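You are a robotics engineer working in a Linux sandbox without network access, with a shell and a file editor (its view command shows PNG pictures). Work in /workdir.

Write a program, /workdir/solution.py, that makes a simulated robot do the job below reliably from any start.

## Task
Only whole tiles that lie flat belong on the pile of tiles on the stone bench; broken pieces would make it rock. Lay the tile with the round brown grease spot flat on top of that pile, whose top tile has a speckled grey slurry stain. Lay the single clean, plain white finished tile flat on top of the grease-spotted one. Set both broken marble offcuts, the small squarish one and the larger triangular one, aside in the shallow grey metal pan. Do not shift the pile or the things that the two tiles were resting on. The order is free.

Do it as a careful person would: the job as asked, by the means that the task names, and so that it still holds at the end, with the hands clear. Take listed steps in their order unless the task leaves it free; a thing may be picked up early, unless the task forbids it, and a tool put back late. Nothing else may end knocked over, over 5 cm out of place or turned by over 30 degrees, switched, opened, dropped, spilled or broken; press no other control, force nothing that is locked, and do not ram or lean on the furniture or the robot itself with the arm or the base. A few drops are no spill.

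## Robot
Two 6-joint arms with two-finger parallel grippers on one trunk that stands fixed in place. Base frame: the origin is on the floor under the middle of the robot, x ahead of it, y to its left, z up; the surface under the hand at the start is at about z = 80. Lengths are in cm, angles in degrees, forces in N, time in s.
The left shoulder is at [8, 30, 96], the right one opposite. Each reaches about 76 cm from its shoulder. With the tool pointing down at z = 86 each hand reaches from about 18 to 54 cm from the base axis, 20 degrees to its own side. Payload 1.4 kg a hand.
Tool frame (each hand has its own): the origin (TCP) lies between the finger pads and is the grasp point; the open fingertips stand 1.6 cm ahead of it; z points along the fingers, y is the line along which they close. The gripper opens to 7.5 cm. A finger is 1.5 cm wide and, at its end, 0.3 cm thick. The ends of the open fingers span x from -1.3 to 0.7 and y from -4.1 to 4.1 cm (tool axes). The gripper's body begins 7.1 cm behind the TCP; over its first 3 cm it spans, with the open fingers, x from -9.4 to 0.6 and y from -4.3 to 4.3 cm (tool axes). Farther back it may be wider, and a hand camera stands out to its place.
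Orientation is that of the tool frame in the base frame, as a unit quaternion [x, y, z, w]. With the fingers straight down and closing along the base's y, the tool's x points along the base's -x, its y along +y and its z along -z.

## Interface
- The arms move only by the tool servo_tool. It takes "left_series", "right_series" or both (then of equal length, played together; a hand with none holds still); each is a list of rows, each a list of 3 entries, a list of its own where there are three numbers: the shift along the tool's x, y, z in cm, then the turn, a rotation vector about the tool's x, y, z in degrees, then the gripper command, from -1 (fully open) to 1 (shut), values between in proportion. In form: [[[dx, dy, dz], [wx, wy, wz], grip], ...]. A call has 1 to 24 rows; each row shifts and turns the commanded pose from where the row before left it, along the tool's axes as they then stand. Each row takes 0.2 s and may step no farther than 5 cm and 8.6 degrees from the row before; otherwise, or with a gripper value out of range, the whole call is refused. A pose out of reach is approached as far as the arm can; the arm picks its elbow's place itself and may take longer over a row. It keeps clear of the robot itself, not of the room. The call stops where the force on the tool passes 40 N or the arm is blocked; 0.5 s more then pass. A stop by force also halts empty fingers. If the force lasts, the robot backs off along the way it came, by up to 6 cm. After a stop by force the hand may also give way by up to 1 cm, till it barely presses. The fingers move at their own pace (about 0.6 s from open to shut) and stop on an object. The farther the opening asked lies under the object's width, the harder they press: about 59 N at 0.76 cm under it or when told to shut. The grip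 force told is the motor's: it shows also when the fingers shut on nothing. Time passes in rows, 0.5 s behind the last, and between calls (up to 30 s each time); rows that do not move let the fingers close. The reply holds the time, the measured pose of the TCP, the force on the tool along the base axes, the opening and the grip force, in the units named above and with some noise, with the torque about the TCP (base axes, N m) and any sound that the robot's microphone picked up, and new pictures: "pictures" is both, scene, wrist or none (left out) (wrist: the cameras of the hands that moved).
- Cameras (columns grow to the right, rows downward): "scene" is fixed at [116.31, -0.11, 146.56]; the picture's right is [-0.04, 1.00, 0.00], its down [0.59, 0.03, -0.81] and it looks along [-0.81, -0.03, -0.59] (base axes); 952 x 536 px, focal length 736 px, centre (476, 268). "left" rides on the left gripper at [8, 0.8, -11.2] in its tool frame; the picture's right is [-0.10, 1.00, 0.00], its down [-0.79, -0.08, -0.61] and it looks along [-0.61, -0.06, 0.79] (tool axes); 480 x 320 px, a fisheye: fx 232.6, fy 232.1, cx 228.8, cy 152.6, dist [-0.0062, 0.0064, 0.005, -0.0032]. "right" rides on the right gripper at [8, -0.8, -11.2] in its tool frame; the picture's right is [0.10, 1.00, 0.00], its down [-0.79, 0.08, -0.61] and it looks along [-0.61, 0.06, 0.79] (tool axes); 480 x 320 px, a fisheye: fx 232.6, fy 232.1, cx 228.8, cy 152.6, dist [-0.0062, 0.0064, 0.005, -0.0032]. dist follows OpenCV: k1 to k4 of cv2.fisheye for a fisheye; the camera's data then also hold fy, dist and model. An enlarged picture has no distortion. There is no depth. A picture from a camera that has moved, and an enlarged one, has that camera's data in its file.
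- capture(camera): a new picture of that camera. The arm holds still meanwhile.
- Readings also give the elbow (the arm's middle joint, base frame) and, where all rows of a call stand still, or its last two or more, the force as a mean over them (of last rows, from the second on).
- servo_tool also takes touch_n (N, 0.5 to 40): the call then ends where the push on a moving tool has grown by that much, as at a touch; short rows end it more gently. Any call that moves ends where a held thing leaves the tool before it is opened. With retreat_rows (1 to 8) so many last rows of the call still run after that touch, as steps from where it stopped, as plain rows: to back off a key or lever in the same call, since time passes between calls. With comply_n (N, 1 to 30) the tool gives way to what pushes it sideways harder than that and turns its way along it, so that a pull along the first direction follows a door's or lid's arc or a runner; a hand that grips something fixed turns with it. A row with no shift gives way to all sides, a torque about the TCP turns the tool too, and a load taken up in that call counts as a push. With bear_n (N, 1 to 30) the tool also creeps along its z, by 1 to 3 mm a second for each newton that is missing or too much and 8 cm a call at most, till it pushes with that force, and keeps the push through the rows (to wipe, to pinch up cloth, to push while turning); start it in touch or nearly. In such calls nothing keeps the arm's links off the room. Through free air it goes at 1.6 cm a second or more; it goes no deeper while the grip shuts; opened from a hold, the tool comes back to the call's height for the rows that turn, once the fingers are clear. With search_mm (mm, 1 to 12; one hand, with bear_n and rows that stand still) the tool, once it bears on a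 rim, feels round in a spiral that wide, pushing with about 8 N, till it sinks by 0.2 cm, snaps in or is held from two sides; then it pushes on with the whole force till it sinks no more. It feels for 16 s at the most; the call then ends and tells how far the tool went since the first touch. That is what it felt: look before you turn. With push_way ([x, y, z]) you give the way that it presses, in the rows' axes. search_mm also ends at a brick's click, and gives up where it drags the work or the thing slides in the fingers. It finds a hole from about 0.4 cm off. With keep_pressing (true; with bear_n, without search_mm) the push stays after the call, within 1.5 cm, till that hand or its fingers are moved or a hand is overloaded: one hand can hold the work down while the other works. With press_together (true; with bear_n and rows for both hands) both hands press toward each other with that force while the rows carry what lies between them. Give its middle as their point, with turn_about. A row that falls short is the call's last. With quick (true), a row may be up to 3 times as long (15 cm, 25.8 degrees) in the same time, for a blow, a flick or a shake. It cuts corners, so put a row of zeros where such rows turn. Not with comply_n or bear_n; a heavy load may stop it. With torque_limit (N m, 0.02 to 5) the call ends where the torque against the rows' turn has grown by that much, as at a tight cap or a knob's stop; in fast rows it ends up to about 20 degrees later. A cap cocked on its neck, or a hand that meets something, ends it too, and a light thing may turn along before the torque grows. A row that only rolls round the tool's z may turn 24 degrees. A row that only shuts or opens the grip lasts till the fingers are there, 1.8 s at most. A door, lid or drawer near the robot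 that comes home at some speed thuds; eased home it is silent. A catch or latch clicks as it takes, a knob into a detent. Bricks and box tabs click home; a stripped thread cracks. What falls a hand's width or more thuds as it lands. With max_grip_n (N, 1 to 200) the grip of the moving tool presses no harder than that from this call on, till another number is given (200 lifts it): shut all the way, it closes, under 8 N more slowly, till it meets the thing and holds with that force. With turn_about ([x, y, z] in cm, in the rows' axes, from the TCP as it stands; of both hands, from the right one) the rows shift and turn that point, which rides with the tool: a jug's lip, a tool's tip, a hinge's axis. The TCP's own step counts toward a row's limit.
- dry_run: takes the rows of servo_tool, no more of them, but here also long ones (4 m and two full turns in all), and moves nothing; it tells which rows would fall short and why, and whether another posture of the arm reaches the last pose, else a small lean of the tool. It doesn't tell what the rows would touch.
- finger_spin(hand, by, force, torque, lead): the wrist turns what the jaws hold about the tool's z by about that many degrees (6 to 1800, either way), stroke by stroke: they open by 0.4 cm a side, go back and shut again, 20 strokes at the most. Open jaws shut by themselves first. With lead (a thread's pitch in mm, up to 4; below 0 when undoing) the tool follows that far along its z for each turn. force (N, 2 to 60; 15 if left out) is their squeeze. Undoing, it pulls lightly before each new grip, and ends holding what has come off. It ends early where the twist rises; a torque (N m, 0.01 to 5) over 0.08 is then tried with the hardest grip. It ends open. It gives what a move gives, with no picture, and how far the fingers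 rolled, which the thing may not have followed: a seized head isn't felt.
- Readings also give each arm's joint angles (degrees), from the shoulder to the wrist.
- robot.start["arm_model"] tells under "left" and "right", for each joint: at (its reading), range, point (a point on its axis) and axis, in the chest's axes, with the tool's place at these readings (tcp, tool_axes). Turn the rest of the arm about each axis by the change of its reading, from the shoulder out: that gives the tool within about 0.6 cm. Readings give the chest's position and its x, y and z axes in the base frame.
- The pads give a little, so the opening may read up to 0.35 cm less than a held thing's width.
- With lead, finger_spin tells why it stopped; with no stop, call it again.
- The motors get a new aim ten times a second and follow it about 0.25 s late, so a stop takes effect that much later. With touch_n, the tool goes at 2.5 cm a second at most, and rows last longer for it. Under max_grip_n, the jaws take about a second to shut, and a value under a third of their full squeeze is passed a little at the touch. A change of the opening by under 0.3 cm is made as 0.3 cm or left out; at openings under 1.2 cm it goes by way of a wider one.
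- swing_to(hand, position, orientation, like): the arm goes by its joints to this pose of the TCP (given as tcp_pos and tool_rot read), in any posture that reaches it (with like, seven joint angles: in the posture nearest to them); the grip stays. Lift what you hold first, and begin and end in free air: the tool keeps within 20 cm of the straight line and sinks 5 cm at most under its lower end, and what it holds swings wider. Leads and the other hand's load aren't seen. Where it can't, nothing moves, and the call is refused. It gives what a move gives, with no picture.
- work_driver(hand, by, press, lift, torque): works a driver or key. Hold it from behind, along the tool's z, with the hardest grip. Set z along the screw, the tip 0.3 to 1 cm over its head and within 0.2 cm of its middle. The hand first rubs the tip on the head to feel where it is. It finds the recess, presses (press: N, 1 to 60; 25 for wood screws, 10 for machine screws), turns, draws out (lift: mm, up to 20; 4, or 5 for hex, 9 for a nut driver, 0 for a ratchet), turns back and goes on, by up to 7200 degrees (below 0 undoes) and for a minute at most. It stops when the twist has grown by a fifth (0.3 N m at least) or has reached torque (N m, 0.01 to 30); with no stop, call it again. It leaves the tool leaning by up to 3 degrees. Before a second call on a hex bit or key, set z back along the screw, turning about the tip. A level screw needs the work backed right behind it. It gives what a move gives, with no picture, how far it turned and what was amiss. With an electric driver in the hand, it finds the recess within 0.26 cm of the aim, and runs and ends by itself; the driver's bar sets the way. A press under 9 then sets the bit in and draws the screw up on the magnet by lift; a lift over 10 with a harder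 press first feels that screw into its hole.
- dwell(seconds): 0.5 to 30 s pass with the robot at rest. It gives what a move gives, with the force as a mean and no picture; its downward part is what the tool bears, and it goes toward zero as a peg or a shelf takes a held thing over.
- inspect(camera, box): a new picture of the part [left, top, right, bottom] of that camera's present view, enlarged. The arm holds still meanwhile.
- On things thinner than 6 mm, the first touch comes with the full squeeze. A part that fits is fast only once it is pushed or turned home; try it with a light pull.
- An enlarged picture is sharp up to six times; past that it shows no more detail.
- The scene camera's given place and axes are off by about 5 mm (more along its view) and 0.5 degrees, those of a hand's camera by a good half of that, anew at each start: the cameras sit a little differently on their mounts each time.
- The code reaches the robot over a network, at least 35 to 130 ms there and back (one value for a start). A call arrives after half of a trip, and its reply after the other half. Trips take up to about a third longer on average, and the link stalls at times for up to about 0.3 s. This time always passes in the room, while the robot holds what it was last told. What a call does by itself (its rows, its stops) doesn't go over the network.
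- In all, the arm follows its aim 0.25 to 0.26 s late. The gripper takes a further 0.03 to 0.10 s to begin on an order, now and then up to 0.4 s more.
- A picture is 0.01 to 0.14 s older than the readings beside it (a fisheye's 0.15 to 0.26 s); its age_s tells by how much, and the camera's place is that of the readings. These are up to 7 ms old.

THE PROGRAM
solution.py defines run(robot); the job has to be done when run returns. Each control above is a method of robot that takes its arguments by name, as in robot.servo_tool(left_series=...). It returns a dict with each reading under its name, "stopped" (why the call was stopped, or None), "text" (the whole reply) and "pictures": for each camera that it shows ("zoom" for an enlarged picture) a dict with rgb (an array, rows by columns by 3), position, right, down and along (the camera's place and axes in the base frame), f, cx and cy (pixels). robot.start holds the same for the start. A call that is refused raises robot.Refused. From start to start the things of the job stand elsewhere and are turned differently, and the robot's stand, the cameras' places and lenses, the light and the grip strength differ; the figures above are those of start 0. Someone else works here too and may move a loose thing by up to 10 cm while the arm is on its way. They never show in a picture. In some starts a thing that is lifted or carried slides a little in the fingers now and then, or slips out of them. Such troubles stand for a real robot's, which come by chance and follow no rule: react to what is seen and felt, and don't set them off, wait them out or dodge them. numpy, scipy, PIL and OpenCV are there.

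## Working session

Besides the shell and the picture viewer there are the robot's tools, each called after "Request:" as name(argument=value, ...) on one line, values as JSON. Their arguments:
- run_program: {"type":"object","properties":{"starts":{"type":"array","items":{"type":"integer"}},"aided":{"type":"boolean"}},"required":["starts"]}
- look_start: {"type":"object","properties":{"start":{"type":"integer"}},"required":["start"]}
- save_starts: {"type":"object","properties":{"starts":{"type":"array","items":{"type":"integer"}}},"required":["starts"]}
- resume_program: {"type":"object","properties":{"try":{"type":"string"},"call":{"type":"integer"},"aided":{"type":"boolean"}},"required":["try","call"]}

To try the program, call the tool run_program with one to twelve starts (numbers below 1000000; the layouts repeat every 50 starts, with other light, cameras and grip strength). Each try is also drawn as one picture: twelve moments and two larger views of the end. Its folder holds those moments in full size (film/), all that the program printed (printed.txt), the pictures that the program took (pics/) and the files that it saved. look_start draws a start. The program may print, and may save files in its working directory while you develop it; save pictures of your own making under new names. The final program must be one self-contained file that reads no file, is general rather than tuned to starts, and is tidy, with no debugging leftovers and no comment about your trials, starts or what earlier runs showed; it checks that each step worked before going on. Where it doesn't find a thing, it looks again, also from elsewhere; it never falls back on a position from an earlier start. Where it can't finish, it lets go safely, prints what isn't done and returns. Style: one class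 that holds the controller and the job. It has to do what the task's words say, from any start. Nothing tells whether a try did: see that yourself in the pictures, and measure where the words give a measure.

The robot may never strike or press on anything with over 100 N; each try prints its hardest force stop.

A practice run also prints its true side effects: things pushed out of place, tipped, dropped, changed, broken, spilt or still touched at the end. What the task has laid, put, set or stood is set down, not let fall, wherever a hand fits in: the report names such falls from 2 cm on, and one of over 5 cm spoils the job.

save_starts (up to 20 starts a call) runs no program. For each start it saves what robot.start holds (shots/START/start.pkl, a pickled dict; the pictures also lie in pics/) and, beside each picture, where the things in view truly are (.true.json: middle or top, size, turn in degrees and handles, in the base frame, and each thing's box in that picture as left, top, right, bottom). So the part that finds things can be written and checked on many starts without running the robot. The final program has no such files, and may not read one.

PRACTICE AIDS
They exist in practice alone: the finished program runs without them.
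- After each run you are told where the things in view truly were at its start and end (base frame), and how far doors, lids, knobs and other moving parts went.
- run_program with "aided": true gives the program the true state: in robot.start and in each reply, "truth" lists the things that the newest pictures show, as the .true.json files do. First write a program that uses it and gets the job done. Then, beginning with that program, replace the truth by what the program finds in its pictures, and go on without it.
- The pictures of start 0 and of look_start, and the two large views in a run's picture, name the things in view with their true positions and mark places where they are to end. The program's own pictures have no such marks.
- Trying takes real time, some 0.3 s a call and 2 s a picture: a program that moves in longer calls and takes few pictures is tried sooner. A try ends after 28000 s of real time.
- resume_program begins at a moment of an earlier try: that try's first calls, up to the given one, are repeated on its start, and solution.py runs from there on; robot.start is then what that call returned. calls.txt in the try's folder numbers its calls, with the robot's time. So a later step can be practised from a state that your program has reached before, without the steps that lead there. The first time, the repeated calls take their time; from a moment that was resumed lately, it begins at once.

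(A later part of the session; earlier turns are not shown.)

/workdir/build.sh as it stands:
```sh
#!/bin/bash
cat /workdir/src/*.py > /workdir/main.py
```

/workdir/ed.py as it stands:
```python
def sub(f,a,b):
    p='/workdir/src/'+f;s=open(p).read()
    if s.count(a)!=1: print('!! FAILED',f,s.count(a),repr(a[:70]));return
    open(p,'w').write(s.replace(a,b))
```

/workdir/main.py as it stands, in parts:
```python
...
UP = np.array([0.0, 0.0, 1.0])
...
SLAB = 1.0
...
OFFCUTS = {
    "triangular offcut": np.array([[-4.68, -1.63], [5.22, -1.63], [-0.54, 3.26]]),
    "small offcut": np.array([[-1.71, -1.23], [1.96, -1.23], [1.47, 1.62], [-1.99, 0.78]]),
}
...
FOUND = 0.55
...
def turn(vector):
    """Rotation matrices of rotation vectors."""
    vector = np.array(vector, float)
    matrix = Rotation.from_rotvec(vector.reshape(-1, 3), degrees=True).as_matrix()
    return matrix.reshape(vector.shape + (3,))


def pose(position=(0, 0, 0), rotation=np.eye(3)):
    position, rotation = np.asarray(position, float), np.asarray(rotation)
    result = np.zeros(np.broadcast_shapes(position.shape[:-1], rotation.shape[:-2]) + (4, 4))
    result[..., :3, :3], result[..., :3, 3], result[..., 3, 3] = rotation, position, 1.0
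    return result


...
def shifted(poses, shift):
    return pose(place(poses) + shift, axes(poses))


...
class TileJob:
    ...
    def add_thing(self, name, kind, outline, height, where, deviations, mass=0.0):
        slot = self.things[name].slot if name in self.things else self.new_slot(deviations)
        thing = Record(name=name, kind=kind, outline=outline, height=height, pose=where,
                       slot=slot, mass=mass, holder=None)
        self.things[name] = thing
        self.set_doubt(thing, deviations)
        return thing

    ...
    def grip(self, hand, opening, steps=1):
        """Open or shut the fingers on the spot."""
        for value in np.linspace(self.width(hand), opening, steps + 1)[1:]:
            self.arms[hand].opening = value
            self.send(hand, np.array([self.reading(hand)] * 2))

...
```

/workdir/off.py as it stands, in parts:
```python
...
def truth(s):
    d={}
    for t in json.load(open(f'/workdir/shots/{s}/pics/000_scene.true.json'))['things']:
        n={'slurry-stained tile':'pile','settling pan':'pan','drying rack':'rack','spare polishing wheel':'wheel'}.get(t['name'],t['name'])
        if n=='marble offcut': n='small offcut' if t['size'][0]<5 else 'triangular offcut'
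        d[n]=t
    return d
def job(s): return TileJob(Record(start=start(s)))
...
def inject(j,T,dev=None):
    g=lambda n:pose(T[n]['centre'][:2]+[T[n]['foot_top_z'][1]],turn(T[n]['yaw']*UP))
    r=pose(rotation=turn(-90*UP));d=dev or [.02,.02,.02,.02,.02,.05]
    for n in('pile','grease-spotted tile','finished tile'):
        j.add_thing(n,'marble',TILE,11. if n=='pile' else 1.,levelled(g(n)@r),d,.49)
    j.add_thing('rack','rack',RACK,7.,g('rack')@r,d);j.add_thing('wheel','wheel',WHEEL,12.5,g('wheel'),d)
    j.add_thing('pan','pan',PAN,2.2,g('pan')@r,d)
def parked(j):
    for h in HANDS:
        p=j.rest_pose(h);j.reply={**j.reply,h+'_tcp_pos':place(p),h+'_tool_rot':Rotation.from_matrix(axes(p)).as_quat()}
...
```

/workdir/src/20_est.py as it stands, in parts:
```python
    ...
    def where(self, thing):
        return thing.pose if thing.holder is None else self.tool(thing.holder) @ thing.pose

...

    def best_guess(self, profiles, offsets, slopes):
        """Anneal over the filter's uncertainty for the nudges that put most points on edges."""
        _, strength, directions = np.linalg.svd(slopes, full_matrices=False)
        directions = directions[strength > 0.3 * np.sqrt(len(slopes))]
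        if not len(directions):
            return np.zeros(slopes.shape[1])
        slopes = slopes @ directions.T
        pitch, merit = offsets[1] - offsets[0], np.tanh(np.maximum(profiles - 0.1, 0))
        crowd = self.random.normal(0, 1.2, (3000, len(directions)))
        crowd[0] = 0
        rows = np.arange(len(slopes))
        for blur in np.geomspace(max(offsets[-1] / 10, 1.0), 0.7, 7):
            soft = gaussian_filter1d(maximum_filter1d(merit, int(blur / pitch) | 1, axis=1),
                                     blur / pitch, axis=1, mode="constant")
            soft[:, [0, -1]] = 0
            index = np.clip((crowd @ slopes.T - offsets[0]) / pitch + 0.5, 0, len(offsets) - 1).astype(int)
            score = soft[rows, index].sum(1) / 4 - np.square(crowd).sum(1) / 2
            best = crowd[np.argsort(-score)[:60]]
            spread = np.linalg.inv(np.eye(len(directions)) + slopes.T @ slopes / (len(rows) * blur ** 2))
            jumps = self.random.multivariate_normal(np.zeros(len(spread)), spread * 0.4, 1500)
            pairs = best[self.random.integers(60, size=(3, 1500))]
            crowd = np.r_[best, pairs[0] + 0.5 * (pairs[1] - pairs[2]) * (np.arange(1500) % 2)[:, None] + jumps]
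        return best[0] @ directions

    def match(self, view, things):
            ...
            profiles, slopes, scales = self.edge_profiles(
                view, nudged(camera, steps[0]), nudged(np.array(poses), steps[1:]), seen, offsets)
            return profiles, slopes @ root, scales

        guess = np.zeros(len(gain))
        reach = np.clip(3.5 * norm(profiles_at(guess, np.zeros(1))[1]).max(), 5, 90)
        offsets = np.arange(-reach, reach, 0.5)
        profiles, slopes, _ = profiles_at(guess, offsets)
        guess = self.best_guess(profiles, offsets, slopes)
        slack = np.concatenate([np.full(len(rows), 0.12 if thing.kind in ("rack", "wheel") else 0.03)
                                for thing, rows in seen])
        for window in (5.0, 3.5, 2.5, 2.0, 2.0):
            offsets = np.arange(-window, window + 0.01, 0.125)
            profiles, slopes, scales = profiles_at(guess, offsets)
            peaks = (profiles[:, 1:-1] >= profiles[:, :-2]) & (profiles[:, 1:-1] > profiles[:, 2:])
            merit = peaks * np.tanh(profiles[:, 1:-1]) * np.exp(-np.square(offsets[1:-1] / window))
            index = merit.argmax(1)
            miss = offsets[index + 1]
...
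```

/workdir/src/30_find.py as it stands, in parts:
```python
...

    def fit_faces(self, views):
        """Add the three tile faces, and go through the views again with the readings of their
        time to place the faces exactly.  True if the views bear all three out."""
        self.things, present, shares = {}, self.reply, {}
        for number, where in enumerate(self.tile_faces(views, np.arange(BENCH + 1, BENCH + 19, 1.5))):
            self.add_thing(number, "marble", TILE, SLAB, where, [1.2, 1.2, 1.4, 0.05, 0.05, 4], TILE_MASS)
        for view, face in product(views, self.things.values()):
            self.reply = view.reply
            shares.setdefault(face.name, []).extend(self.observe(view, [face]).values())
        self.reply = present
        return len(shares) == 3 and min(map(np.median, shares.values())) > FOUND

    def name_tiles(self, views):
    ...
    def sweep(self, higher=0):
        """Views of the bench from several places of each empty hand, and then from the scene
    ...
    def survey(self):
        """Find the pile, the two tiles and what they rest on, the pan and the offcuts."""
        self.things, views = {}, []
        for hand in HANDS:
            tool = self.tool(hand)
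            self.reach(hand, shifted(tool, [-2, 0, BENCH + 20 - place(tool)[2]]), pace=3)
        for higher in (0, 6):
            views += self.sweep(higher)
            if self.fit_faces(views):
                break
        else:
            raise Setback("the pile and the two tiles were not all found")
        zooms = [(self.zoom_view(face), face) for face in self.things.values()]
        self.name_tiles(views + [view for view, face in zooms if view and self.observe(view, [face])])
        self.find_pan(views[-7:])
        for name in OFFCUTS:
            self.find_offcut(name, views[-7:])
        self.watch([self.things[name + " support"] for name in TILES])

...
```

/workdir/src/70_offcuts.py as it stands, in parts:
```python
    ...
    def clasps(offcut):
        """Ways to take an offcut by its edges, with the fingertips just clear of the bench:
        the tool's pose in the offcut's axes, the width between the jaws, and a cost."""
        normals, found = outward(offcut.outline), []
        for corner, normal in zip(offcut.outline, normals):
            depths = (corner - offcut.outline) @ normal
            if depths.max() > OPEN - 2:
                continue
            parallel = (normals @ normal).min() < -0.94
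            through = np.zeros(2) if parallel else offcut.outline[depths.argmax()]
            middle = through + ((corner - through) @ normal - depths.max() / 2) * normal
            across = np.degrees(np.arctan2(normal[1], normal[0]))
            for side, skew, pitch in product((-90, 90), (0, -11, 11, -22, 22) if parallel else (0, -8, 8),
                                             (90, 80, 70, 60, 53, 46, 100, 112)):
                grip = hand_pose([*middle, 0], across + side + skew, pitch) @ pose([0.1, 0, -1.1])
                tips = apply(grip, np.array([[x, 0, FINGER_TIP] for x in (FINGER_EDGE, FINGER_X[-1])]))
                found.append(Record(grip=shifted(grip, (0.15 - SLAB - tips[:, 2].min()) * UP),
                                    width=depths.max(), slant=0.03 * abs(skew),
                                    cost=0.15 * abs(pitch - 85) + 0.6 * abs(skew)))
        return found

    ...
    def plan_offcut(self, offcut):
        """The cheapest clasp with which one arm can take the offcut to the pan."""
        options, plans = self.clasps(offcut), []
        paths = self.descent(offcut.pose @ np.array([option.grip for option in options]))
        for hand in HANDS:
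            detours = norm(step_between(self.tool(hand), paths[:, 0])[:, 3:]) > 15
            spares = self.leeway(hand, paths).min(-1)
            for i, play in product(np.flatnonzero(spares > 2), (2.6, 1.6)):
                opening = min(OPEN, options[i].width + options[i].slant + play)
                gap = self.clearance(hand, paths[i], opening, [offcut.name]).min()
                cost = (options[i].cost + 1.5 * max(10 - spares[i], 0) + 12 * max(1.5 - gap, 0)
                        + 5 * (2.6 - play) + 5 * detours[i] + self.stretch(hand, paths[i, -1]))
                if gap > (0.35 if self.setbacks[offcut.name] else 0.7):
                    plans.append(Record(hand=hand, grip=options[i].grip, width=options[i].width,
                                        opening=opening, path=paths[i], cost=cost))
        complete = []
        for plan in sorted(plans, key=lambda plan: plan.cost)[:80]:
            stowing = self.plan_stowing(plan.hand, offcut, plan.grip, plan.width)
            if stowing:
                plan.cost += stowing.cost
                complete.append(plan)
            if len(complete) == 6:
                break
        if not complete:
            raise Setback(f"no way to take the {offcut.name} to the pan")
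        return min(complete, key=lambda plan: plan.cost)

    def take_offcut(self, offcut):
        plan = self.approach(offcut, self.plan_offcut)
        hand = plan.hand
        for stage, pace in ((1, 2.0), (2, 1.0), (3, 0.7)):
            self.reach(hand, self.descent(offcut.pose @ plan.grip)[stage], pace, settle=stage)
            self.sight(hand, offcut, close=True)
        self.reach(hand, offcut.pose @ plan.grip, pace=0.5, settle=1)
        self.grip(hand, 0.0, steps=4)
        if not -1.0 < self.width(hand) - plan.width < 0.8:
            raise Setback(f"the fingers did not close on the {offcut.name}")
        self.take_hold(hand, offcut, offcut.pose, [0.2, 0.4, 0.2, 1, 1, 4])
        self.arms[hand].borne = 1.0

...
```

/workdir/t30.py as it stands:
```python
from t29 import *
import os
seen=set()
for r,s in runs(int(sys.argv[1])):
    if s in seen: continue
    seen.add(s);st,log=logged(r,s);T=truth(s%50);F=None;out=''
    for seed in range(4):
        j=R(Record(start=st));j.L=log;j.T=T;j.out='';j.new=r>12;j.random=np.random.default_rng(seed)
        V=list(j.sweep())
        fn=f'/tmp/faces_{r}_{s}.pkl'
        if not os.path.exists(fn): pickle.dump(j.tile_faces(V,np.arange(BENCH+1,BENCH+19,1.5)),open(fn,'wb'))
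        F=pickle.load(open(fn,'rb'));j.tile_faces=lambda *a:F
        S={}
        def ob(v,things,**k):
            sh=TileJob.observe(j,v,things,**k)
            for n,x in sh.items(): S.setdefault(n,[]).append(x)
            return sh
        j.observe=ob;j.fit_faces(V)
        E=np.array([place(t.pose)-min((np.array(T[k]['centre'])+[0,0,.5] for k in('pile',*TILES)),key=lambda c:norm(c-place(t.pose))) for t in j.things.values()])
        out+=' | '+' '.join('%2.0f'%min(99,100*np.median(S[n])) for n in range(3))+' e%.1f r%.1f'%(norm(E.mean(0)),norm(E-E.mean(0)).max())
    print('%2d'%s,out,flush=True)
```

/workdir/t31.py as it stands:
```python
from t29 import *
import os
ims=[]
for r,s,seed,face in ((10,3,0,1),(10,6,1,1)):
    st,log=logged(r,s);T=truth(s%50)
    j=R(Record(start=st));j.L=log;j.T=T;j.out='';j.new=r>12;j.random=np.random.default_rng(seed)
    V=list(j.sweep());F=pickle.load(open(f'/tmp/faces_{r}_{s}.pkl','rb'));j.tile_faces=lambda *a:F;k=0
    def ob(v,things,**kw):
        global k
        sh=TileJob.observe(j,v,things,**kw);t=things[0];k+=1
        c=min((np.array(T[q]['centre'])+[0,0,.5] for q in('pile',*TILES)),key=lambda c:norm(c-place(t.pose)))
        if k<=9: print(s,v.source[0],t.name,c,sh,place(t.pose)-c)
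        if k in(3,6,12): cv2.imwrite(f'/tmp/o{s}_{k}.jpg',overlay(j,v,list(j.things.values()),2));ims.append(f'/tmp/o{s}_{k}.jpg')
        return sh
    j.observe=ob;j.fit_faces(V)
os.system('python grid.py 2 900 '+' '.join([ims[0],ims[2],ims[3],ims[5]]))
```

View /workdir/v/a.png

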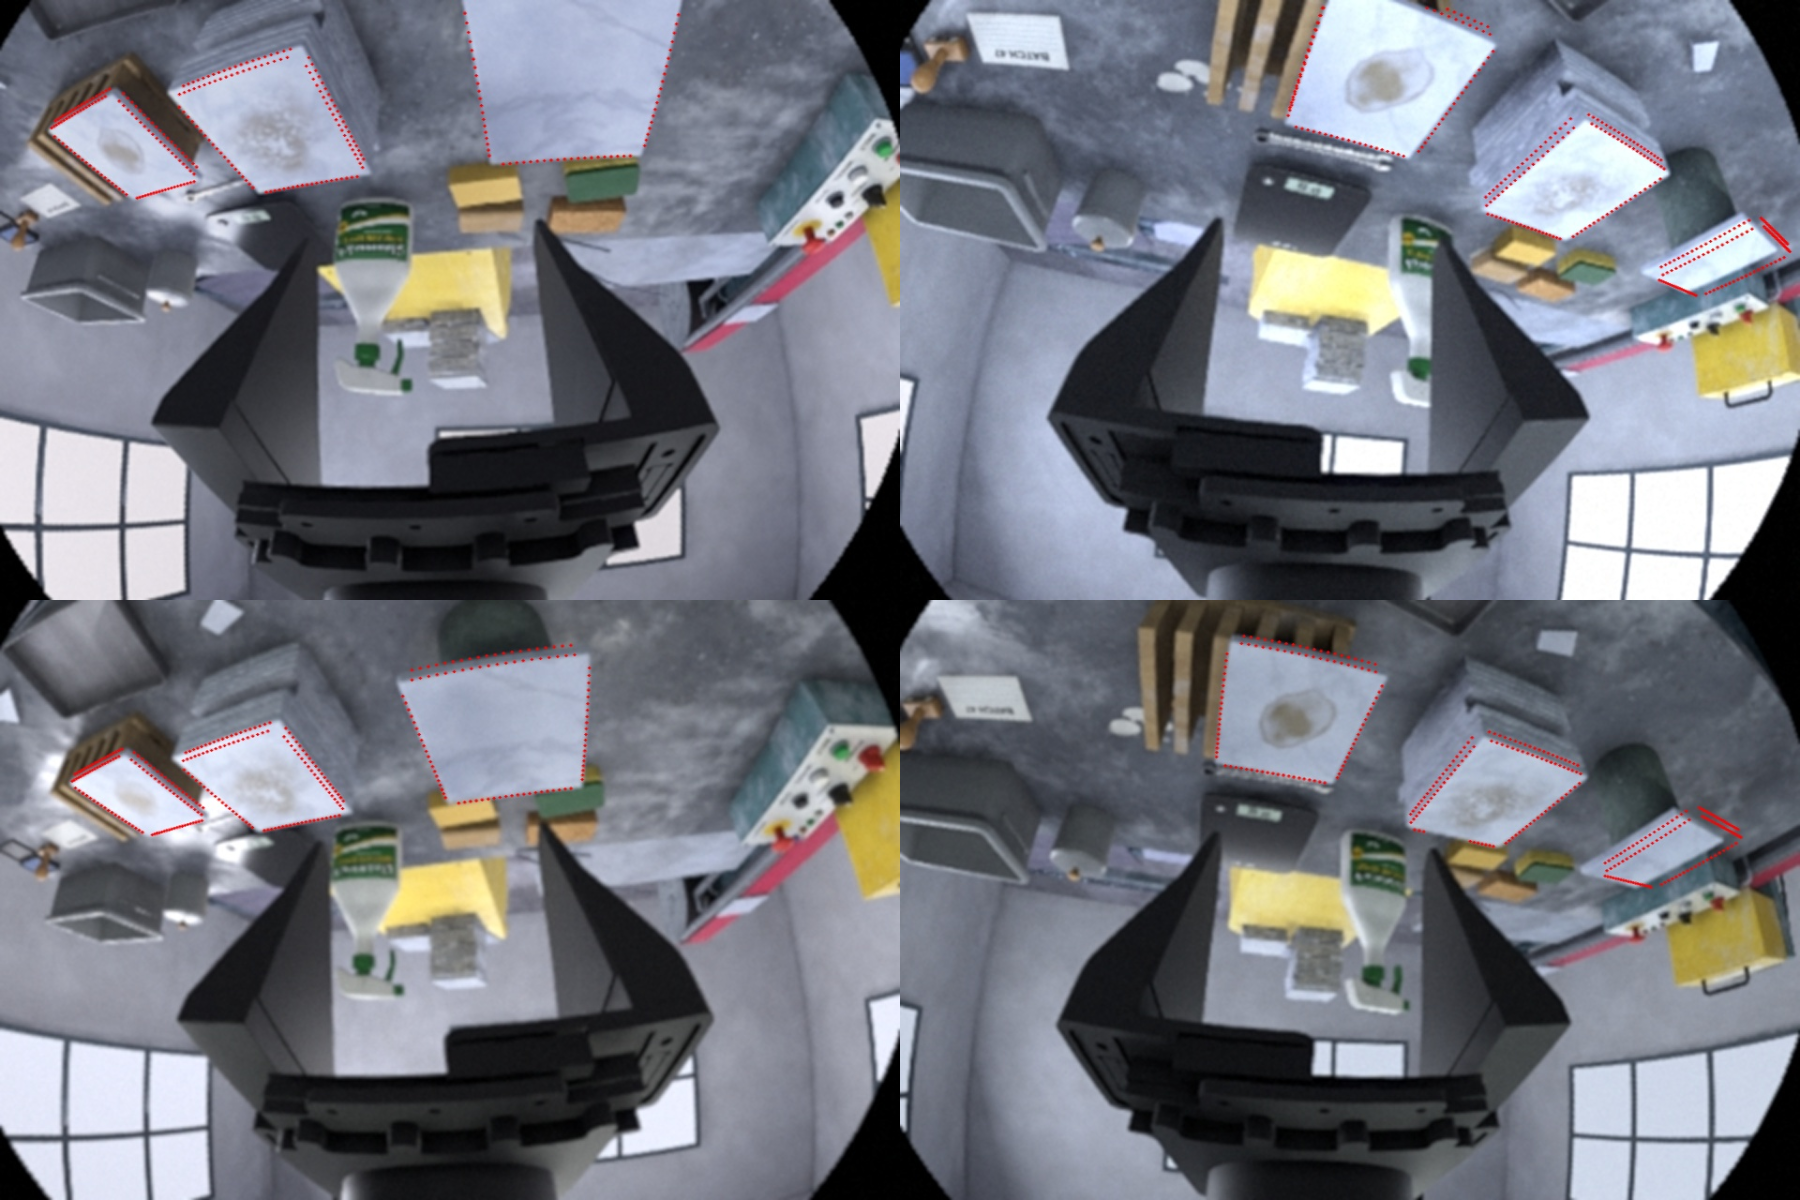

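```bash
cd /workdir && python - <<'E'
from ed import sub
sub('20_est.py','''        guess = self.best_guess(profiles, offsets, slopes)
''','''        worth = np.concatenate([np.where(rows[:, 2, 2] < 0, 0.4, 1.0) for _, rows in seen])
        guess = self.best_guess(worth[:, None] * np.tanh(np.maximum(profiles - 0.1, 0)), offsets, slopes)
''')
sub('20_est.py','''    def best_guess(self, profiles, offsets, slopes):''','''    def best_guess(self, merit, offsets, slopes):''')
sub('20_est.py','''        pitch, merit = offsets[1] - offsets[0], np.tanh(np.maximum(profiles - 0.1, 0))
''','''        pitch = offsets[1] - offsets[0]
''')
E
./build.sh; timeout 570 python t30.py 10
```

```text
 0  | 99 98 99 e0.3 r0.2 | 99 98 99 e0.3 r0.2 | 99 98 99 e0.3 r0.2 | 99 98 99 e0.3 r0.2
14  | 99 96 99 e0.3 r0.2 | 99 98 99 e0.3 r0.2 | 99 98 99 e0.3 r0.2 | 99 98 99 e0.3 r0.2
19  | 95 96 99 e0.6 r0.2 | 95 96 99 e0.6 r0.2 | 95 96 99 e0.6 r0.2 | 95 96 99 e0.6 r0.2
25  | 99 99 99 e0.3 r0.1 | 99 99 99 e0.3 r0.1 | 99 99 99 e0.3 r0.1 | 99 99 99 e0.3 r0.1
 3  | 99 92 99 e0.3 r0.1 | 99 91 99 e0.3 r0.1 | 99 91 99 e0.3 r0.1 | 99 91 99 e0.3 r0.1
 6  | 99 95 94 e0.6 r0.2 | 99 96 94 e0.6 r0.2 | 99 96 94 e0.6 r0.2 | 99 95 94 e0.6 r0.2
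 1  | 97 99 94 e0.9 r0.2 | 97 99 94 e0.9 r0.2 | 97 99 94 e0.9 r0.2 | 97 99 94 e0.9 r0.2
16  | 99 99 99 e0.7 r0.3 | 99 98 99 e0.7 r0.3 | 99 98 99 e0.7 r0.3 | 99 98 99 e0.7 r0.3
18  | 99 96 99 e0.6 r0.2 | 99 96 99 e0.6 r0.2 | 99 96 99 e0.6 r0.2 | 99 96 99 e0.6 r0.2
 4  | 98 99 93 e0.4 r0.2 | 98 99 93 e0.4 r0.2 | 98 99 93 e0.4 r0.2 | 98 99 93 e0.4 r0.2
 5  | 98 99 99 e0.7 r0.2 | 98 99 99 e0.6 r0.2 | 98 99 99 e0.7 r0.2 | 98 99 99 e0.7 r0.2
```

```bash
cd /workdir && python - <<'E'
from ed import sub
sub('30_find.py','''    def fit_faces(self, views):
        """Add the three tile faces, and go through the views again with the readings of their
        time to place the faces exactly.  True if the views bear all three out."""
        self.things, present, shares = {}, self.reply, {}
''','''    def fit_faces(self, views, need):
        """Add the three tile faces, and go through the views again with the readings of their
        time to place the faces exactly.  False, and all is undone, unless they are borne out."""
        present, before, shares = self.reply, (self.state, self.doubt), {}
''')
sub('30_find.py','''        return len(shares) == 3 and min(map(np.median, shares.values())) > FOUND
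''','''        if all(seen and np.median(seen) > need for seen in shares.values()):
            return True
        self.things, (self.state, self.doubt) = {}, before
        return False
''')
sub('30_find.py','''        for higher in (0, 6):
            views += self.sweep(higher)
            if self.fit_faces(views):''','''        for higher, need in ((0, 0.75), (6, FOUND)):
            views += self.sweep(higher)
            if self.fit_faces(views, need):''')
sub('70_offcuts.py','''            for side, skew, pitch in product((-90, 90), (0, -11, 11, -22, 22) if parallel else (0, -8, 8),
                                             (90, 80, 70, 60, 53, 46, 100, 112)):
''','''            for side, skew, pitch in product((-90, 90), range(-44, 45, 11) if parallel else (-8, 0, 8),
                                             (90, 80, 70, 60, 53, 46, 42, 100, 112, 124)):
''')
sub('70_offcuts.py','''                found.append(Record(grip=shifted(grip, (0.15 - SLAB - tips[:, 2].min()) * UP),
                                    width=depths.max(), slant=0.03 * abs(skew),
''','''                span = 2 * np.abs((offcut.outline - middle) @ grip[:2, 1]).max()
                found.append(Record(grip=shifted(grip, (0.15 - SLAB - tips[:, 2].min()) * UP),
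                                    width=depths.max(), span=span,
''')
sub('70_offcuts.py','options[i].width + options[i].slant + play','options[i].span + play')
sub('70_offcuts.py','''grip=options[i].grip, width=options[i].width,
''','''grip=options[i].grip, width=options[i].width, span=options[i].span,
''')
sub('70_offcuts.py','if not -1.0 < self.width(hand) - plan.width < 0.8:','if not plan.width - 1.0 < self.width(hand) < plan.span + 0.8:')
sub('70_offcuts.py','''the tool's pose in the offcut's axes, the width between the jaws, and a cost."""''','''the tool's pose in the offcut's axes, the offcut's width between shut jaws and its
        span as they start to shut, and a cost."""''')
E
sed -i 's/j.fit_faces(V)/j.fit_faces(V,.5)/' t30.py t31.py; ./build.sh; cat > t32.py <<'E'
from off import *
n='small offcut'
for s in map(int,sys.argv[1].split(',')):
  T=truth(s);P=np.array(T['pile']['centre'][:2]);print('pile',P)
  for off in eval(sys.argv[2]):
    out=''
    for yaw in range(0,180,30):
      r=' --- '
      for gone in (0,1):
        j=job(s);inject(j,T);parked(j);j.setbacks[n]=gone
        if gone:
            del j.things['finished tile'];del j.things['grease-spotted tile'];j.things['pile'].pose[2,3]+=2;j.things['pile'].height+=2
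            j.things['pile'].pose[0,3]-=.4
        t=j.add_thing(n,'offcut',OFFCUTS[n],1.,pose([*(P+off),81],turn(yaw*UP)),[.1]*6,.05)
        t0=time.time()
        try: p=j.plan_offcut(t);r=' %s%2.0f%s'%(p.hand[0],p.cost,'*' if gone else ' ');break
        except Setback: pass
      out+=r
    print(off,out,'%.1fs'%(time.time()-t0),flush=True)
E
(timeout 570 python t32.py 18 "[(-7.5,10),(-7,12.5),(-9,9),(-10.5,6),(-11,0),(-4,12),(-10,15),(-12,20)]" > /tmp/a.txt &  timeout 570 python t32.py 1 "[(-7.5,10),(-7,12.5),(-9,9),(-10.5,6),(-11,0),(-4,12),(-10,15),(-12,20)]" > /tmp/b.txt; wait); cat /tmp/a.txt /tmp/b.txt
```

```text
pile [59.  0.]
(-7.5, 10)  l40* l32* l46* l45* l31* l35* 2.2s
(-7, 12.5)  l33* l42* l35* l34* l42* l31* 2.2s
(-9, 9)  l37  l45  l30  l39  l45  l30  2.8s
(-10.5, 6)  l28  l29  l21  l28  l29  l21  2.9s
(-11, 0)  l36* ---  ---  ---  r36  r30  2.6s
(-4, 12)  l32* l54* l40* l38* l62* l36* 1.6s
(-10, 15)  l25* l24* r31* l27* l25* l31* 2.4s
(-12, 20)  l28* l28* l29* l28* l28* l35* 2.7s
pile [64. 10.]
(-7.5, 10)  l41* l32* l47* l45* l32* l37* 1.6s
(-7, 12.5)  l34* l43* l36* l36* l44* l32* 1.6s
(-9, 9)  l38  l47  l31  l40  l46  l31  1.9s
(-10.5, 6)  l29  l29  l22  l29  l29  l22  2.2s
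(-11, 0)  l26  l43  l28  l31  l45  l26  2.2s
(-4, 12)  l33* l55* l42* l39* l64* l37* 1.4s
(-10, 15)  l27* l26* l29* l29* l26* l32* 2.0s
(-12, 20)  l29* l30* l31* l30* l30* l37* 2.5s
```

```bash
cd /workdir && python -c "import devjob" && cat > sm.sh <<'E'
#!/bin/bash
# sm.sh run: one-line digests of the dev logs
for d in /workdir/runs/$1_start*; do echo "${d##*_}: $(grep -c Setback $d/dev.txt) setbacks; $(grep "^ grip.* 0.0 -> " $d/dev.txt | awk '{printf "%s ", $7}') $(tail -2 $d/dev.txt | tr '\n' ' ')"; done
E
chmod +x sm.sh
```

```text
(no output)
```

Request:
run_program(starts=[18,56,61,63,64,66,7,10,39,12], aided=true)

```text
start 18: the program ran to its end; ended at 28 s after 27 calls; force stops 0; side effects: none; picture: runs/014_start18/film.png
truly, at the start (base frame, cm): grease-spotted tile middle [58.5, -20.2, 87.5], turned 90.0 degrees; slurry-stained tile middle [59.0, 0.0, 90.5], turned 90.0 degrees; finished tile middle [56.4, 22.5, 93.0], turned 90.0 degrees; marble offcut middle [51.5, 10.2, 80.5], turned 69.0 degrees; settling pan middle [41.0, -11.1, 81.1], turned -10.0 degrees; marble offcut middle [44.2, -38.4, 80.5], turned -177.0 degrees; drying rack middle [59.0, -25.0, 83.5], turned 90.0 degrees; spare polishing wheel middle [56.5, 22.9, 86.2], turned 90.0 degrees; raw tile middle [59.0, 0.0, 88.5], turned 90.0 degrees; raw tile middle [59.0, 0.0, 89.5], turned 90.0 degrees; raw tile middle [59.0, 0.0, 87.5], turned 90.0 degrees; raw tile middle [59.0, 0.0, 84.5], turned 90.0 degrees; raw tile middle [59.0, 0.0, 83.5], turned 90.0 degrees; raw tile middle [59.0, 0.0, 82.5], turned 90.0 degrees; raw tile middle [59.0, 0.0, 81.5], turned 90.0 degrees; raw tile middle [59.0, 0.0, 80.5], turned 90.0 degrees
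truly, at the end (base frame, cm): grease-spotted tile middle [58.5, -20.2, 87.5], turned 90.0 degrees; slurry-stained tile middle [59.0, 0.0, 90.5], turned 90.0 degrees; finished tile middle [56.4, 22.5, 93.0], turned 90.0 degrees; marble offcut middle [51.5, 10.2, 80.5], turned 69.0 degrees; settling pan middle [41.0, -11.1, 81.1], turned -10.0 degrees; marble offcut middle [44.2, -38.4, 80.5], turned -177.0 degrees; spare polishing wheel middle [56.5, 22.9, 86.2], turned 90.0 degrees; drying rack middle [59.0, -25.0, 83.5], turned 90.0 degrees
Traceback (most recent call last):
END calls 27 t=8 cpu 11

start 56: the program ran to its end; ended at 29 s after 27 calls; force stops 0; side effects: none; picture: runs/014_start56/film.png
truly, at the start (base frame, cm): grease-spotted tile middle [58.5, -20.2, 87.5], turned 90.0 degrees; slurry-stained tile middle [59.0, 0.0, 90.5], turned 90.0 degrees; finished tile middle [56.4, 22.5, 93.0], turned 90.0 degrees; marble offcut middle [45.3, 0.7, 80.5], turned 107.0 degrees; settling pan middle [41.4, -15.4, 81.1], turned 170.0 degrees; marble offcut middle [40.3, -34.0, 80.5], turned -94.0 degrees; drying rack middle [59.0, -25.0, 83.5], turned 90.0 degrees; spare polishing wheel middle [56.5, 22.9, 86.2], turned 90.0 degrees; raw tile middle [59.0, 0.0, 88.5], turned 90.0 degrees; raw tile middle [59.0, 0.0, 89.5], turned 90.0 degrees; raw tile middle [59.0, 0.0, 87.5], turned 90.0 degrees; raw tile middle [59.0, 0.0, 84.5], turned 90.0 degrees; raw tile middle [59.0, 0.0, 83.5], turned 90.0 degrees; raw tile middle [59.0, 0.0, 82.5], turned 90.0 degrees; raw tile middle [59.0, 0.0, 81.5], turned 90.0 degrees; raw tile middle [59.0, 0.0, 80.5], turned 90.0 degrees
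truly, at the end (base frame, cm): grease-spotted tile middle [58.5, -20.2, 87.5], turned 90.0 degrees; slurry-stained tile middle [59.0, 0.0, 90.5], turned 90.0 degrees; finished tile middle [56.4, 22.5, 93.0], turned 90.0 degrees; marble offcut middle [45.3, 0.7, 80.5], turned 107.0 degrees; settling pan middle [41.4, -15.4, 81.1], turned 170.0 degrees; marble offcut middle [40.3, -34.0, 80.5], turned -94.0 degrees; spare polishing wheel middle [56.5, 22.9, 86.2], turned 90.0 degrees; drying rack middle [59.0, -25.0, 83.5], turned 90.0 degrees; green belt button middle [68.0, 64.0, 88.2], slid to -0.0 (shut 0.0, open 0.5)
truly, parts that move: green belt button slides from 0 (shut) to 5 (open) mm: -0 at the start, -0 to -0 on the way, -0 at the end
Traceback (most recent call last):
END calls 27 t=9 cpu 12

start 61: the program ran to its end; ended at 27 s after 27 calls; force stops 0; side effects: none; picture: runs/014_start61/film.png
truly, at the start (base frame, cm): grease-spotted tile middle [58.5, -15.2, 87.5], turned 90.0 degrees; slurry-stained tile middle [59.0, 5.0, 90.5], turned 90.0 degrees; finished tile middle [56.4, 27.5, 93.0], turned 90.0 degrees; marble offcut middle [37.0, 6.3, 80.5], turned 37.0 degrees; settling pan middle [41.6, -6.9, 81.1], turned 0.0 degrees; marble offcut middle [42.5, -30.6, 80.5], turned -23.0 degrees; drying rack middle [59.0, -20.0, 83.5], turned 90.0 degrees; spare polishing wheel middle [56.5, 27.9, 86.2], turned 90.0 degrees; batch card middle [68.0, -53.0, 80.1], turned -90.0 degrees; raw tile middle [59.0, 5.0, 88.5], turned 90.0 degrees; raw tile middle [59.0, 5.0, 89.5], turned 90.0 degrees; raw tile middle [59.0, 5.0, 87.5], turned 90.0 degrees; raw tile middle [59.0, 5.0, 84.5], turned 90.0 degrees; raw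 tile middle [59.0, 5.0, 83.5], turned 90.0 degrees; raw tile middle [59.0, 5.0, 82.5], turned 90.0 degrees; raw tile middle [59.0, 5.0, 81.5], turned 90.0 degrees
truly, at the end (base frame, cm): grease-spotted tile middle [58.5, -15.2, 87.5], turned 90.0 degrees; slurry-stained tile middle [59.0, 5.0, 90.5], turned 90.0 degrees; finished tile middle [56.4, 27.5, 93.0], turned 90.0 degrees; marble offcut middle [37.0, 6.3, 80.5], turned 37.0 degrees; settling pan middle [41.6, -6.9, 81.1], turned 0.0 degrees; marble offcut middle [42.5, -30.6, 80.5], turned -23.0 degrees; spare polishing wheel middle [56.5, 27.9, 86.2], turned 90.0 degrees; drying rack middle [59.0, -20.0, 83.5], turned 90.0 degrees; batch card middle [68.0, -53.0, 80.1], turned -90.0 degrees
Traceback (most recent call last):
END calls 27 t=8 cpu 11

start 63: the program ran to its end; ended at 28 s after 27 calls; force stops 0; side effects: none; picture: runs/014_start63/film.png
truly, at the start (base frame, cm): grease-spotted tile middle [53.5, -15.2, 87.5], turned 90.0 degrees; slurry-stained tile middle [54.0, 5.0, 90.5], turned 90.0 degrees; finished tile middle [51.4, 27.5, 93.0], turned 90.0 degrees; marble offcut middle [38.9, 4.4, 80.5], turned -103.0 degrees; settling pan middle [37.0, -9.0, 81.1], turned 180.0 degrees; marble offcut middle [36.6, -32.0, 80.5], turned 48.0 degrees; drying rack middle [54.0, -20.0, 83.5], turned 90.0 degrees; spare polishing wheel middle [51.5, 27.9, 86.2], turned 90.0 degrees; batch card middle [63.0, -53.0, 80.1], turned -90.0 degrees; raw tile middle [54.0, 5.0, 89.5], turned 90.0 degrees; raw tile middle [54.0, 5.0, 88.5], turned 90.0 degrees; raw tile middle [54.0, 5.0, 87.5], turned 90.0 degrees; raw tile middle [54.0, 5.0, 84.5], turned 90.0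 degrees; raw tile middle [54.0, 5.0, 83.5], turned 90.0 degrees; raw tile middle [54.0, 5.0, 82.5], turned 90.0 degrees; raw tile middle [54.0, 5.0, 81.5], turned 90.0 degrees
truly, at the end (base frame, cm): grease-spotted tile middle [53.5, -15.2, 87.5], turned 90.0 degrees; slurry-stained tile middle [54.0, 5.0, 90.5], turned 90.0 degrees; finished tile middle [51.4, 27.5, 93.0], turned 90.0 degrees; marble offcut middle [38.9, 4.4, 80.5], turned -103.0 degrees; settling pan middle [37.0, -9.0, 81.1], turned 180.0 degrees; marble offcut middle [36.6, -32.0, 80.5], turned 48.0 degrees; spare polishing wheel middle [51.5, 27.9, 86.2], turned 90.0 degrees; drying rack middle [54.0, -20.0, 83.5], turned 90.0 degrees; batch card middle [63.0, -53.0, 80.1], turned -90.0 degrees; green belt button middle [63.0, 69.0, 88.2], slid to -0.0 (shut 0.0, open 0.5); rubber stamp middle [64.0, -64.0, 83.9], turned -90.0 degrees
truly, parts that move: green belt button slides from 0 (shut) to 5 (open) mm: -0 at the start, -0 to -0 on the way, -0 at the end
Traceback (most recent call last):
END calls 27 t=8 cpu 11

start 64: the program ran to its end; ended at 28 s after 27 calls; force stops 0; side effects: none; picture: runs/014_start64/film.png
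truly, at the start (base frame, cm): grease-spotted tile middle [58.5, -15.2, 87.5], turned 90.0 degrees; slurry-stained tile middle [59.0, 5.0, 90.5], turned 90.0 degrees; finished tile middle [56.4, 27.5, 93.0], turned 90.0 degrees; marble offcut middle [51.2, 15.4, 80.5], turned 156.0 degrees; settling pan middle [42.8, -7.2, 81.1], turned 0.0 degrees; marble offcut middle [37.9, -36.8, 80.5], turned -163.0 degrees; drying rack middle [59.0, -20.0, 83.5], turned 90.0 degrees; spare polishing wheel middle [56.5, 27.9, 86.2], turned 90.0 degrees; batch card middle [68.0, -53.0, 80.1], turned -90.0 degrees; raw tile middle [59.0, 5.0, 88.5], turned 90.0 degrees; raw tile middle [59.0, 5.0, 89.5], turned 90.0 degrees; raw tile middle [59.0, 5.0, 87.5], turned 90.0 degrees; raw tile middle [59.0, 5.0, 84.5], turned 90.0 degrees; raw tile middle [59.0, 5.0, 83.5], turned 90.0 degrees; raw tile middle [59.0, 5.0, 82.5], turned 90.0 degrees; raw tile middle [59.0, 5.0, 81.5], turned 90.0 degrees
truly, at the end (base frame, cm): grease-spotted tile middle [58.5, -15.2, 87.5], turned 90.0 degrees; slurry-stained tile middle [59.0, 5.0, 90.5], turned 90.0 degrees; finished tile middle [56.4, 27.5, 93.0], turned 90.0 degrees; marble offcut middle [51.2, 15.4, 80.5], turned 156.0 degrees; settling pan middle [42.8, -7.2, 81.1], turned 0.0 degrees; marble offcut middle [37.9, -36.8, 80.5], turned -163.0 degrees; spare polishing wheel middle [56.5, 27.9, 86.2], turned 90.0 degrees; drying rack middle [59.0, -20.0, 83.5], turned 90.0 degrees
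Traceback (most recent call last):
END calls 27 t=8 cpu 10

start 66: the program ran to its end; ended at 28 s after 27 calls; force stops 0; side effects: none; picture: runs/014_start66/film.png
truly, at the start (base frame, cm): grease-spotted tile middle [63.5, -20.2, 87.5], turned 90.0 degrees; slurry-stained tile middle [64.0, 0.0, 90.5], turned 90.0 degrees; finished tile middle [61.4, 22.5, 93.0], turned 90.0 degrees; marble offcut middle [45.1, 5.1, 80.5], turned 123.0 degrees; settling pan middle [47.0, -14.0, 81.1], turned 180.0 degrees; marble offcut middle [47.0, -31.7, 80.5], turned 128.0 degrees; spare polishing wheel middle [61.5, 22.9, 86.2], turned 90.0 degrees; drying rack middle [64.0, -25.0, 83.5], turned 90.0 degrees; raw tile middle [64.0, 0.0, 88.5], turned 90.0 degrees; raw tile middle [64.0, 0.0, 89.5], turned 90.0 degrees; raw tile middle [64.0, 0.0, 87.5], turned 90.0 degrees; raw tile middle [64.0, 0.0, 84.5], turned 90.0 degrees; raw tile middle [64.0, 0.0, 83.5], turned 90.0 degrees; raw tile middle [64.0, 0.0, 82.5], turned 90.0 degrees; raw tile middle [64.0, 0.0, 81.5], turned 90.0 degrees; raw tile middle [64.0, 0.0, 80.5], turned 90.0 degrees
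truly, at the end (base frame, cm): grease-spotted tile middle [63.5, -20.2, 87.5], turned 90.0 degrees; slurry-stained tile middle [64.0, 0.0, 90.5], turned 90.0 degrees; finished tile middle [61.4, 22.5, 93.0], turned 90.0 degrees; marble offcut middle [45.1, 5.1, 80.5], turned 123.0 degrees; settling pan middle [47.0, -14.0, 81.1], turned 180.0 degrees; marble offcut middle [47.0, -31.7, 80.5], turned 128.0 degrees; spare polishing wheel middle [61.5, 22.9, 86.2], turned 90.0 degrees; drying rack middle [64.0, -25.0, 83.5], turned 90.0 degrees
Traceback (most recent call last):
END calls 27 t=8 cpu 11

start 7: the program ran to its end; ended at 29 s after 27 calls; force stops 0; side effects: none; picture: runs/014_start7/film.png
truly, at the start (base frame, cm): grease-spotted tile middle [58.5, -15.2, 87.5], turned 90.0 degrees; slurry-stained tile middle [59.0, 5.0, 90.5], turned 90.0 degrees; finished tile middle [56.4, 27.5, 93.0], turned 90.0 degrees; marble offcut middle [45.1, -3.6, 80.5], turned 164.0 degrees; settling pan middle [41.8, -17.2, 81.1], turned 171.0 degrees; marble offcut middle [39.4, -35.2, 80.5], turned 50.0 degrees; drying rack middle [59.0, -20.0, 83.5], turned 90.0 degrees; spare polishing wheel middle [56.5, 27.9, 86.2], turned 90.0 degrees; batch card middle [68.0, -53.0, 80.1], turned -90.0 degrees; raw tile middle [59.0, 5.0, 88.5], turned 90.0 degrees; raw tile middle [59.0, 5.0, 89.5], turned 90.0 degrees; raw tile middle [59.0, 5.0, 87.5], turned 90.0 degrees; raw tile middle [59.0, 5.0, 84.5], turned 90.0 degrees; raw tile middle [59.0, 5.0, 83.5], turned 90.0 degrees; raw tile middle [59.0, 5.0, 82.5], turned 90.0 degrees; raw tile middle [59.0, 5.0, 81.5], turned 90.0 degrees
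truly, at the end (base frame, cm): grease-spotted tile middle [58.5, -15.2, 87.5], turned 90.0 degrees; slurry-stained tile middle [59.0, 5.0, 90.5], turned 90.0 degrees; finished tile middle [56.4, 27.5, 93.0], turned 90.0 degrees; marble offcut middle [45.1, -3.6, 80.5], turned 164.0 degrees; settling pan middle [41.8, -17.2, 81.1], turned 171.0 degrees; marble offcut middle [39.4, -35.2, 80.5], turned 50.0 degrees; spare polishing wheel middle [56.5, 27.9, 86.2], turned 90.0 degrees; drying rack middle [59.0, -20.0, 83.5], turned 90.0 degrees; batch card middle [68.0, -53.0, 80.1], turned -90.0 degrees
Traceback (most recent call last):
END calls 27 t=9 cpu 11

start 10: the program ran to its end; ended at 27 s after 27 calls; force stops 0; side effects: none; picture: runs/014_start10/film.png
truly, at the start (base frame, cm): grease-spotted tile middle [58.5, -10.2, 87.5], turned 90.0 degrees; slurry-stained tile middle [59.0, 10.0, 90.5], turned 90.0 degrees; finished tile middle [56.4, 32.5, 93.0], turned 90.0 degrees; marble offcut middle [35.5, 11.8, 80.5], turned -115.0 degrees; settling pan middle [40.3, -3.1, 81.1], turned -6.0 degrees; marble offcut middle [51.1, -29.1, 80.5], turned 13.0 degrees; spare polishing wheel middle [56.5, 32.9, 86.2], turned 90.0 degrees; drying rack middle [59.0, -15.0, 83.5], turned 90.0 degrees; raw tile middle [59.0, 10.0, 89.5], turned 90.0 degrees; raw tile middle [59.0, 10.0, 88.5], turned 90.0 degrees; raw tile middle [59.0, 10.0, 87.5], turned 90.0 degrees; raw tile middle [59.0, 10.0, 84.5], turned 90.0 degrees; raw tile middle [59.0, 10.0, 83.5], turned 90.0 degrees; raw tile middle [59.0, 10.0, 82.5], turned 90.0 degrees; raw tile middle [59.0, 10.0, 81.5], turned 90.0 degrees; raw tile middle [60.5, 10.0, 86.5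], turned 90.0 degrees
truly, at the end (base frame, cm): grease-spotted tile middle [58.5, -10.2, 87.5], turned 90.0 degrees; slurry-stained tile middle [59.0, 10.0, 90.5], turned 90.0 degrees; finished tile middle [56.4, 32.5, 93.0], turned 90.0 degrees; marble offcut middle [35.5, 11.8, 80.5], turned -115.0 degrees; settling pan middle [40.3, -3.1, 81.1], turned -6.0 degrees; marble offcut middle [51.1, -29.1, 80.5], turned 13.0 degrees; spare polishing wheel middle [56.5, 32.9, 86.2], turned 90.0 degrees; batch card middle [68.0, -48.0, 80.1], turned -90.0 degrees
Traceback (most recent call last):
END calls 27 t=8 cpu 11

start 39: the program ran to its end; ended at 28 s after 27 calls; force stops 0; side effects: none; picture: runs/014_start39/film.png
truly, at the start (base frame, cm): grease-spotted tile middle [58.5, -15.2, 87.5], turned 90.0 degrees; slurry-stained tile middle [59.0, 5.0, 90.5], turned 90.0 degrees; finished tile middle [56.4, 27.5, 93.0], turned 90.0 degrees; marble offcut middle [38.1, 15.2, 80.5], turned 49.0 degrees; settling pan middle [41.7, -8.0, 81.1], turned -165.0 degrees; marble offcut middle [42.3, -34.6, 80.5], turned -44.0 degrees; drying rack middle [59.0, -20.0, 83.5], turned 90.0 degrees; spare polishing wheel middle [56.5, 27.9, 86.2], turned 90.0 degrees; batch card middle [68.0, -53.0, 80.1], turned -90.0 degrees; raw tile middle [59.0, 5.0, 88.5], turned 90.0 degrees; raw tile middle [59.0, 5.0, 89.5], turned 90.0 degrees; raw tile middle [59.0, 5.0, 87.5], turned 90.0 degrees; raw tile middle [59.0, 5.0, 84.5], turned 90.0 degrees; raw tile middle [59.0, 5.0, 83.5], turned 90.0 degrees; raw tile middle [59.0, 5.0, 82.5], turned 90.0 degrees; raw tile middle [59.0, 5.0, 81.5], turned 90.0 degrees
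truly, at the end (base frame, cm): grease-spotted tile middle [58.5, -15.2, 87.5], turned 90.0 degrees; slurry-stained tile middle [59.0, 5.0, 90.5], turned 90.0 degrees; finished tile middle [56.4, 27.5, 93.0], turned 90.0 degrees; marble offcut middle [38.1, 15.2, 80.5], turned 49.0 degrees; settling pan middle [41.7, -8.0, 81.1], turned -165.0 degrees; marble offcut middle [42.3, -34.6, 80.5], turned -44.0 degrees; spare polishing wheel middle [56.5, 27.9, 86.2], turned 90.0 degrees; drying rack middle [59.0, -20.0, 83.5], turned 90.0 degrees; batch card middle [68.0, -53.0, 80.1], turned -90.0 degrees
Traceback (most recent call last):
END calls 27 t=8 cpu 11

start 12: the program ran to its end; ended at 28 s after 27 calls; force stops 0; side effects: none; picture: runs/014_start12/film.png
truly, at the start (base frame, cm): grease-spotted tile middle [53.5, -15.2, 87.5], turned 90.0 degrees; slurry-stained tile middle [54.0, 5.0, 90.5], turned 90.0 degrees; finished tile middle [51.4, 27.5, 93.0], turned 90.0 degrees; marble offcut middle [41.9, 4.7, 80.5], turned -68.0 degrees; settling pan middle [37.0, -9.0, 81.1], turned 180.0 degrees; marble offcut middle [32.0, -23.9, 80.5], turned -86.0 degrees; drying rack middle [54.0, -20.0, 83.5], turned 90.0 degrees; spare polishing wheel middle [51.5, 27.9, 86.2], turned 90.0 degrees; batch card middle [63.0, -53.0, 80.1], turned -90.0 degrees; raw tile middle [54.0, 5.0, 88.5], turned 90.0 degrees; raw tile middle [54.0, 5.0, 89.5], turned 90.0 degrees; raw tile middle [54.0, 5.0, 87.5], turned 90.0 degrees; raw tile middle [54.0, 5.0, 84.5], turned 90.0 degrees; raw tile middle [54.0, 5.0, 83.5], turned 90.0 degrees; raw tile middle [54.0, 5.0, 82.5], turned 90.0 degrees; raw tile middle [54.0, 5.0, 81.5], turned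 90.0 degrees
truly, at the end (base frame, cm): grease-spotted tile middle [53.5, -15.2, 87.5], turned 90.0 degrees; slurry-stained tile middle [54.0, 5.0, 90.5], turned 90.0 degrees; finished tile middle [51.4, 27.5, 93.0], turned 90.0 degrees; marble offcut middle [41.9, 4.7, 80.5], turned -68.0 degrees; settling pan middle [37.0, -9.0, 81.1], turned 180.0 degrees; marble offcut middle [32.0, -23.9, 80.5], turned -86.0 degrees; spare polishing wheel middle [51.5, 27.9, 86.2], turned 90.0 degrees; drying rack middle [54.0, -20.0, 83.5], turned 90.0 degrees; batch card middle [63.0, -53.0, 80.1], turned -90.0 degrees; green belt button middle [63.0, 69.0, 88.2], slid to -0.0 (shut 0.0, open 0.5); rubber stamp middle [64.0, -64.0, 83.9], turned -90.0 degrees
truly, parts that move: green belt button slides from 0 (shut) to 5 (open) mm: -0 at the start, -0 to -0 on the way, -0 at the end
Traceback (most recent call last):
END calls 27 t=8 cpu 12
```

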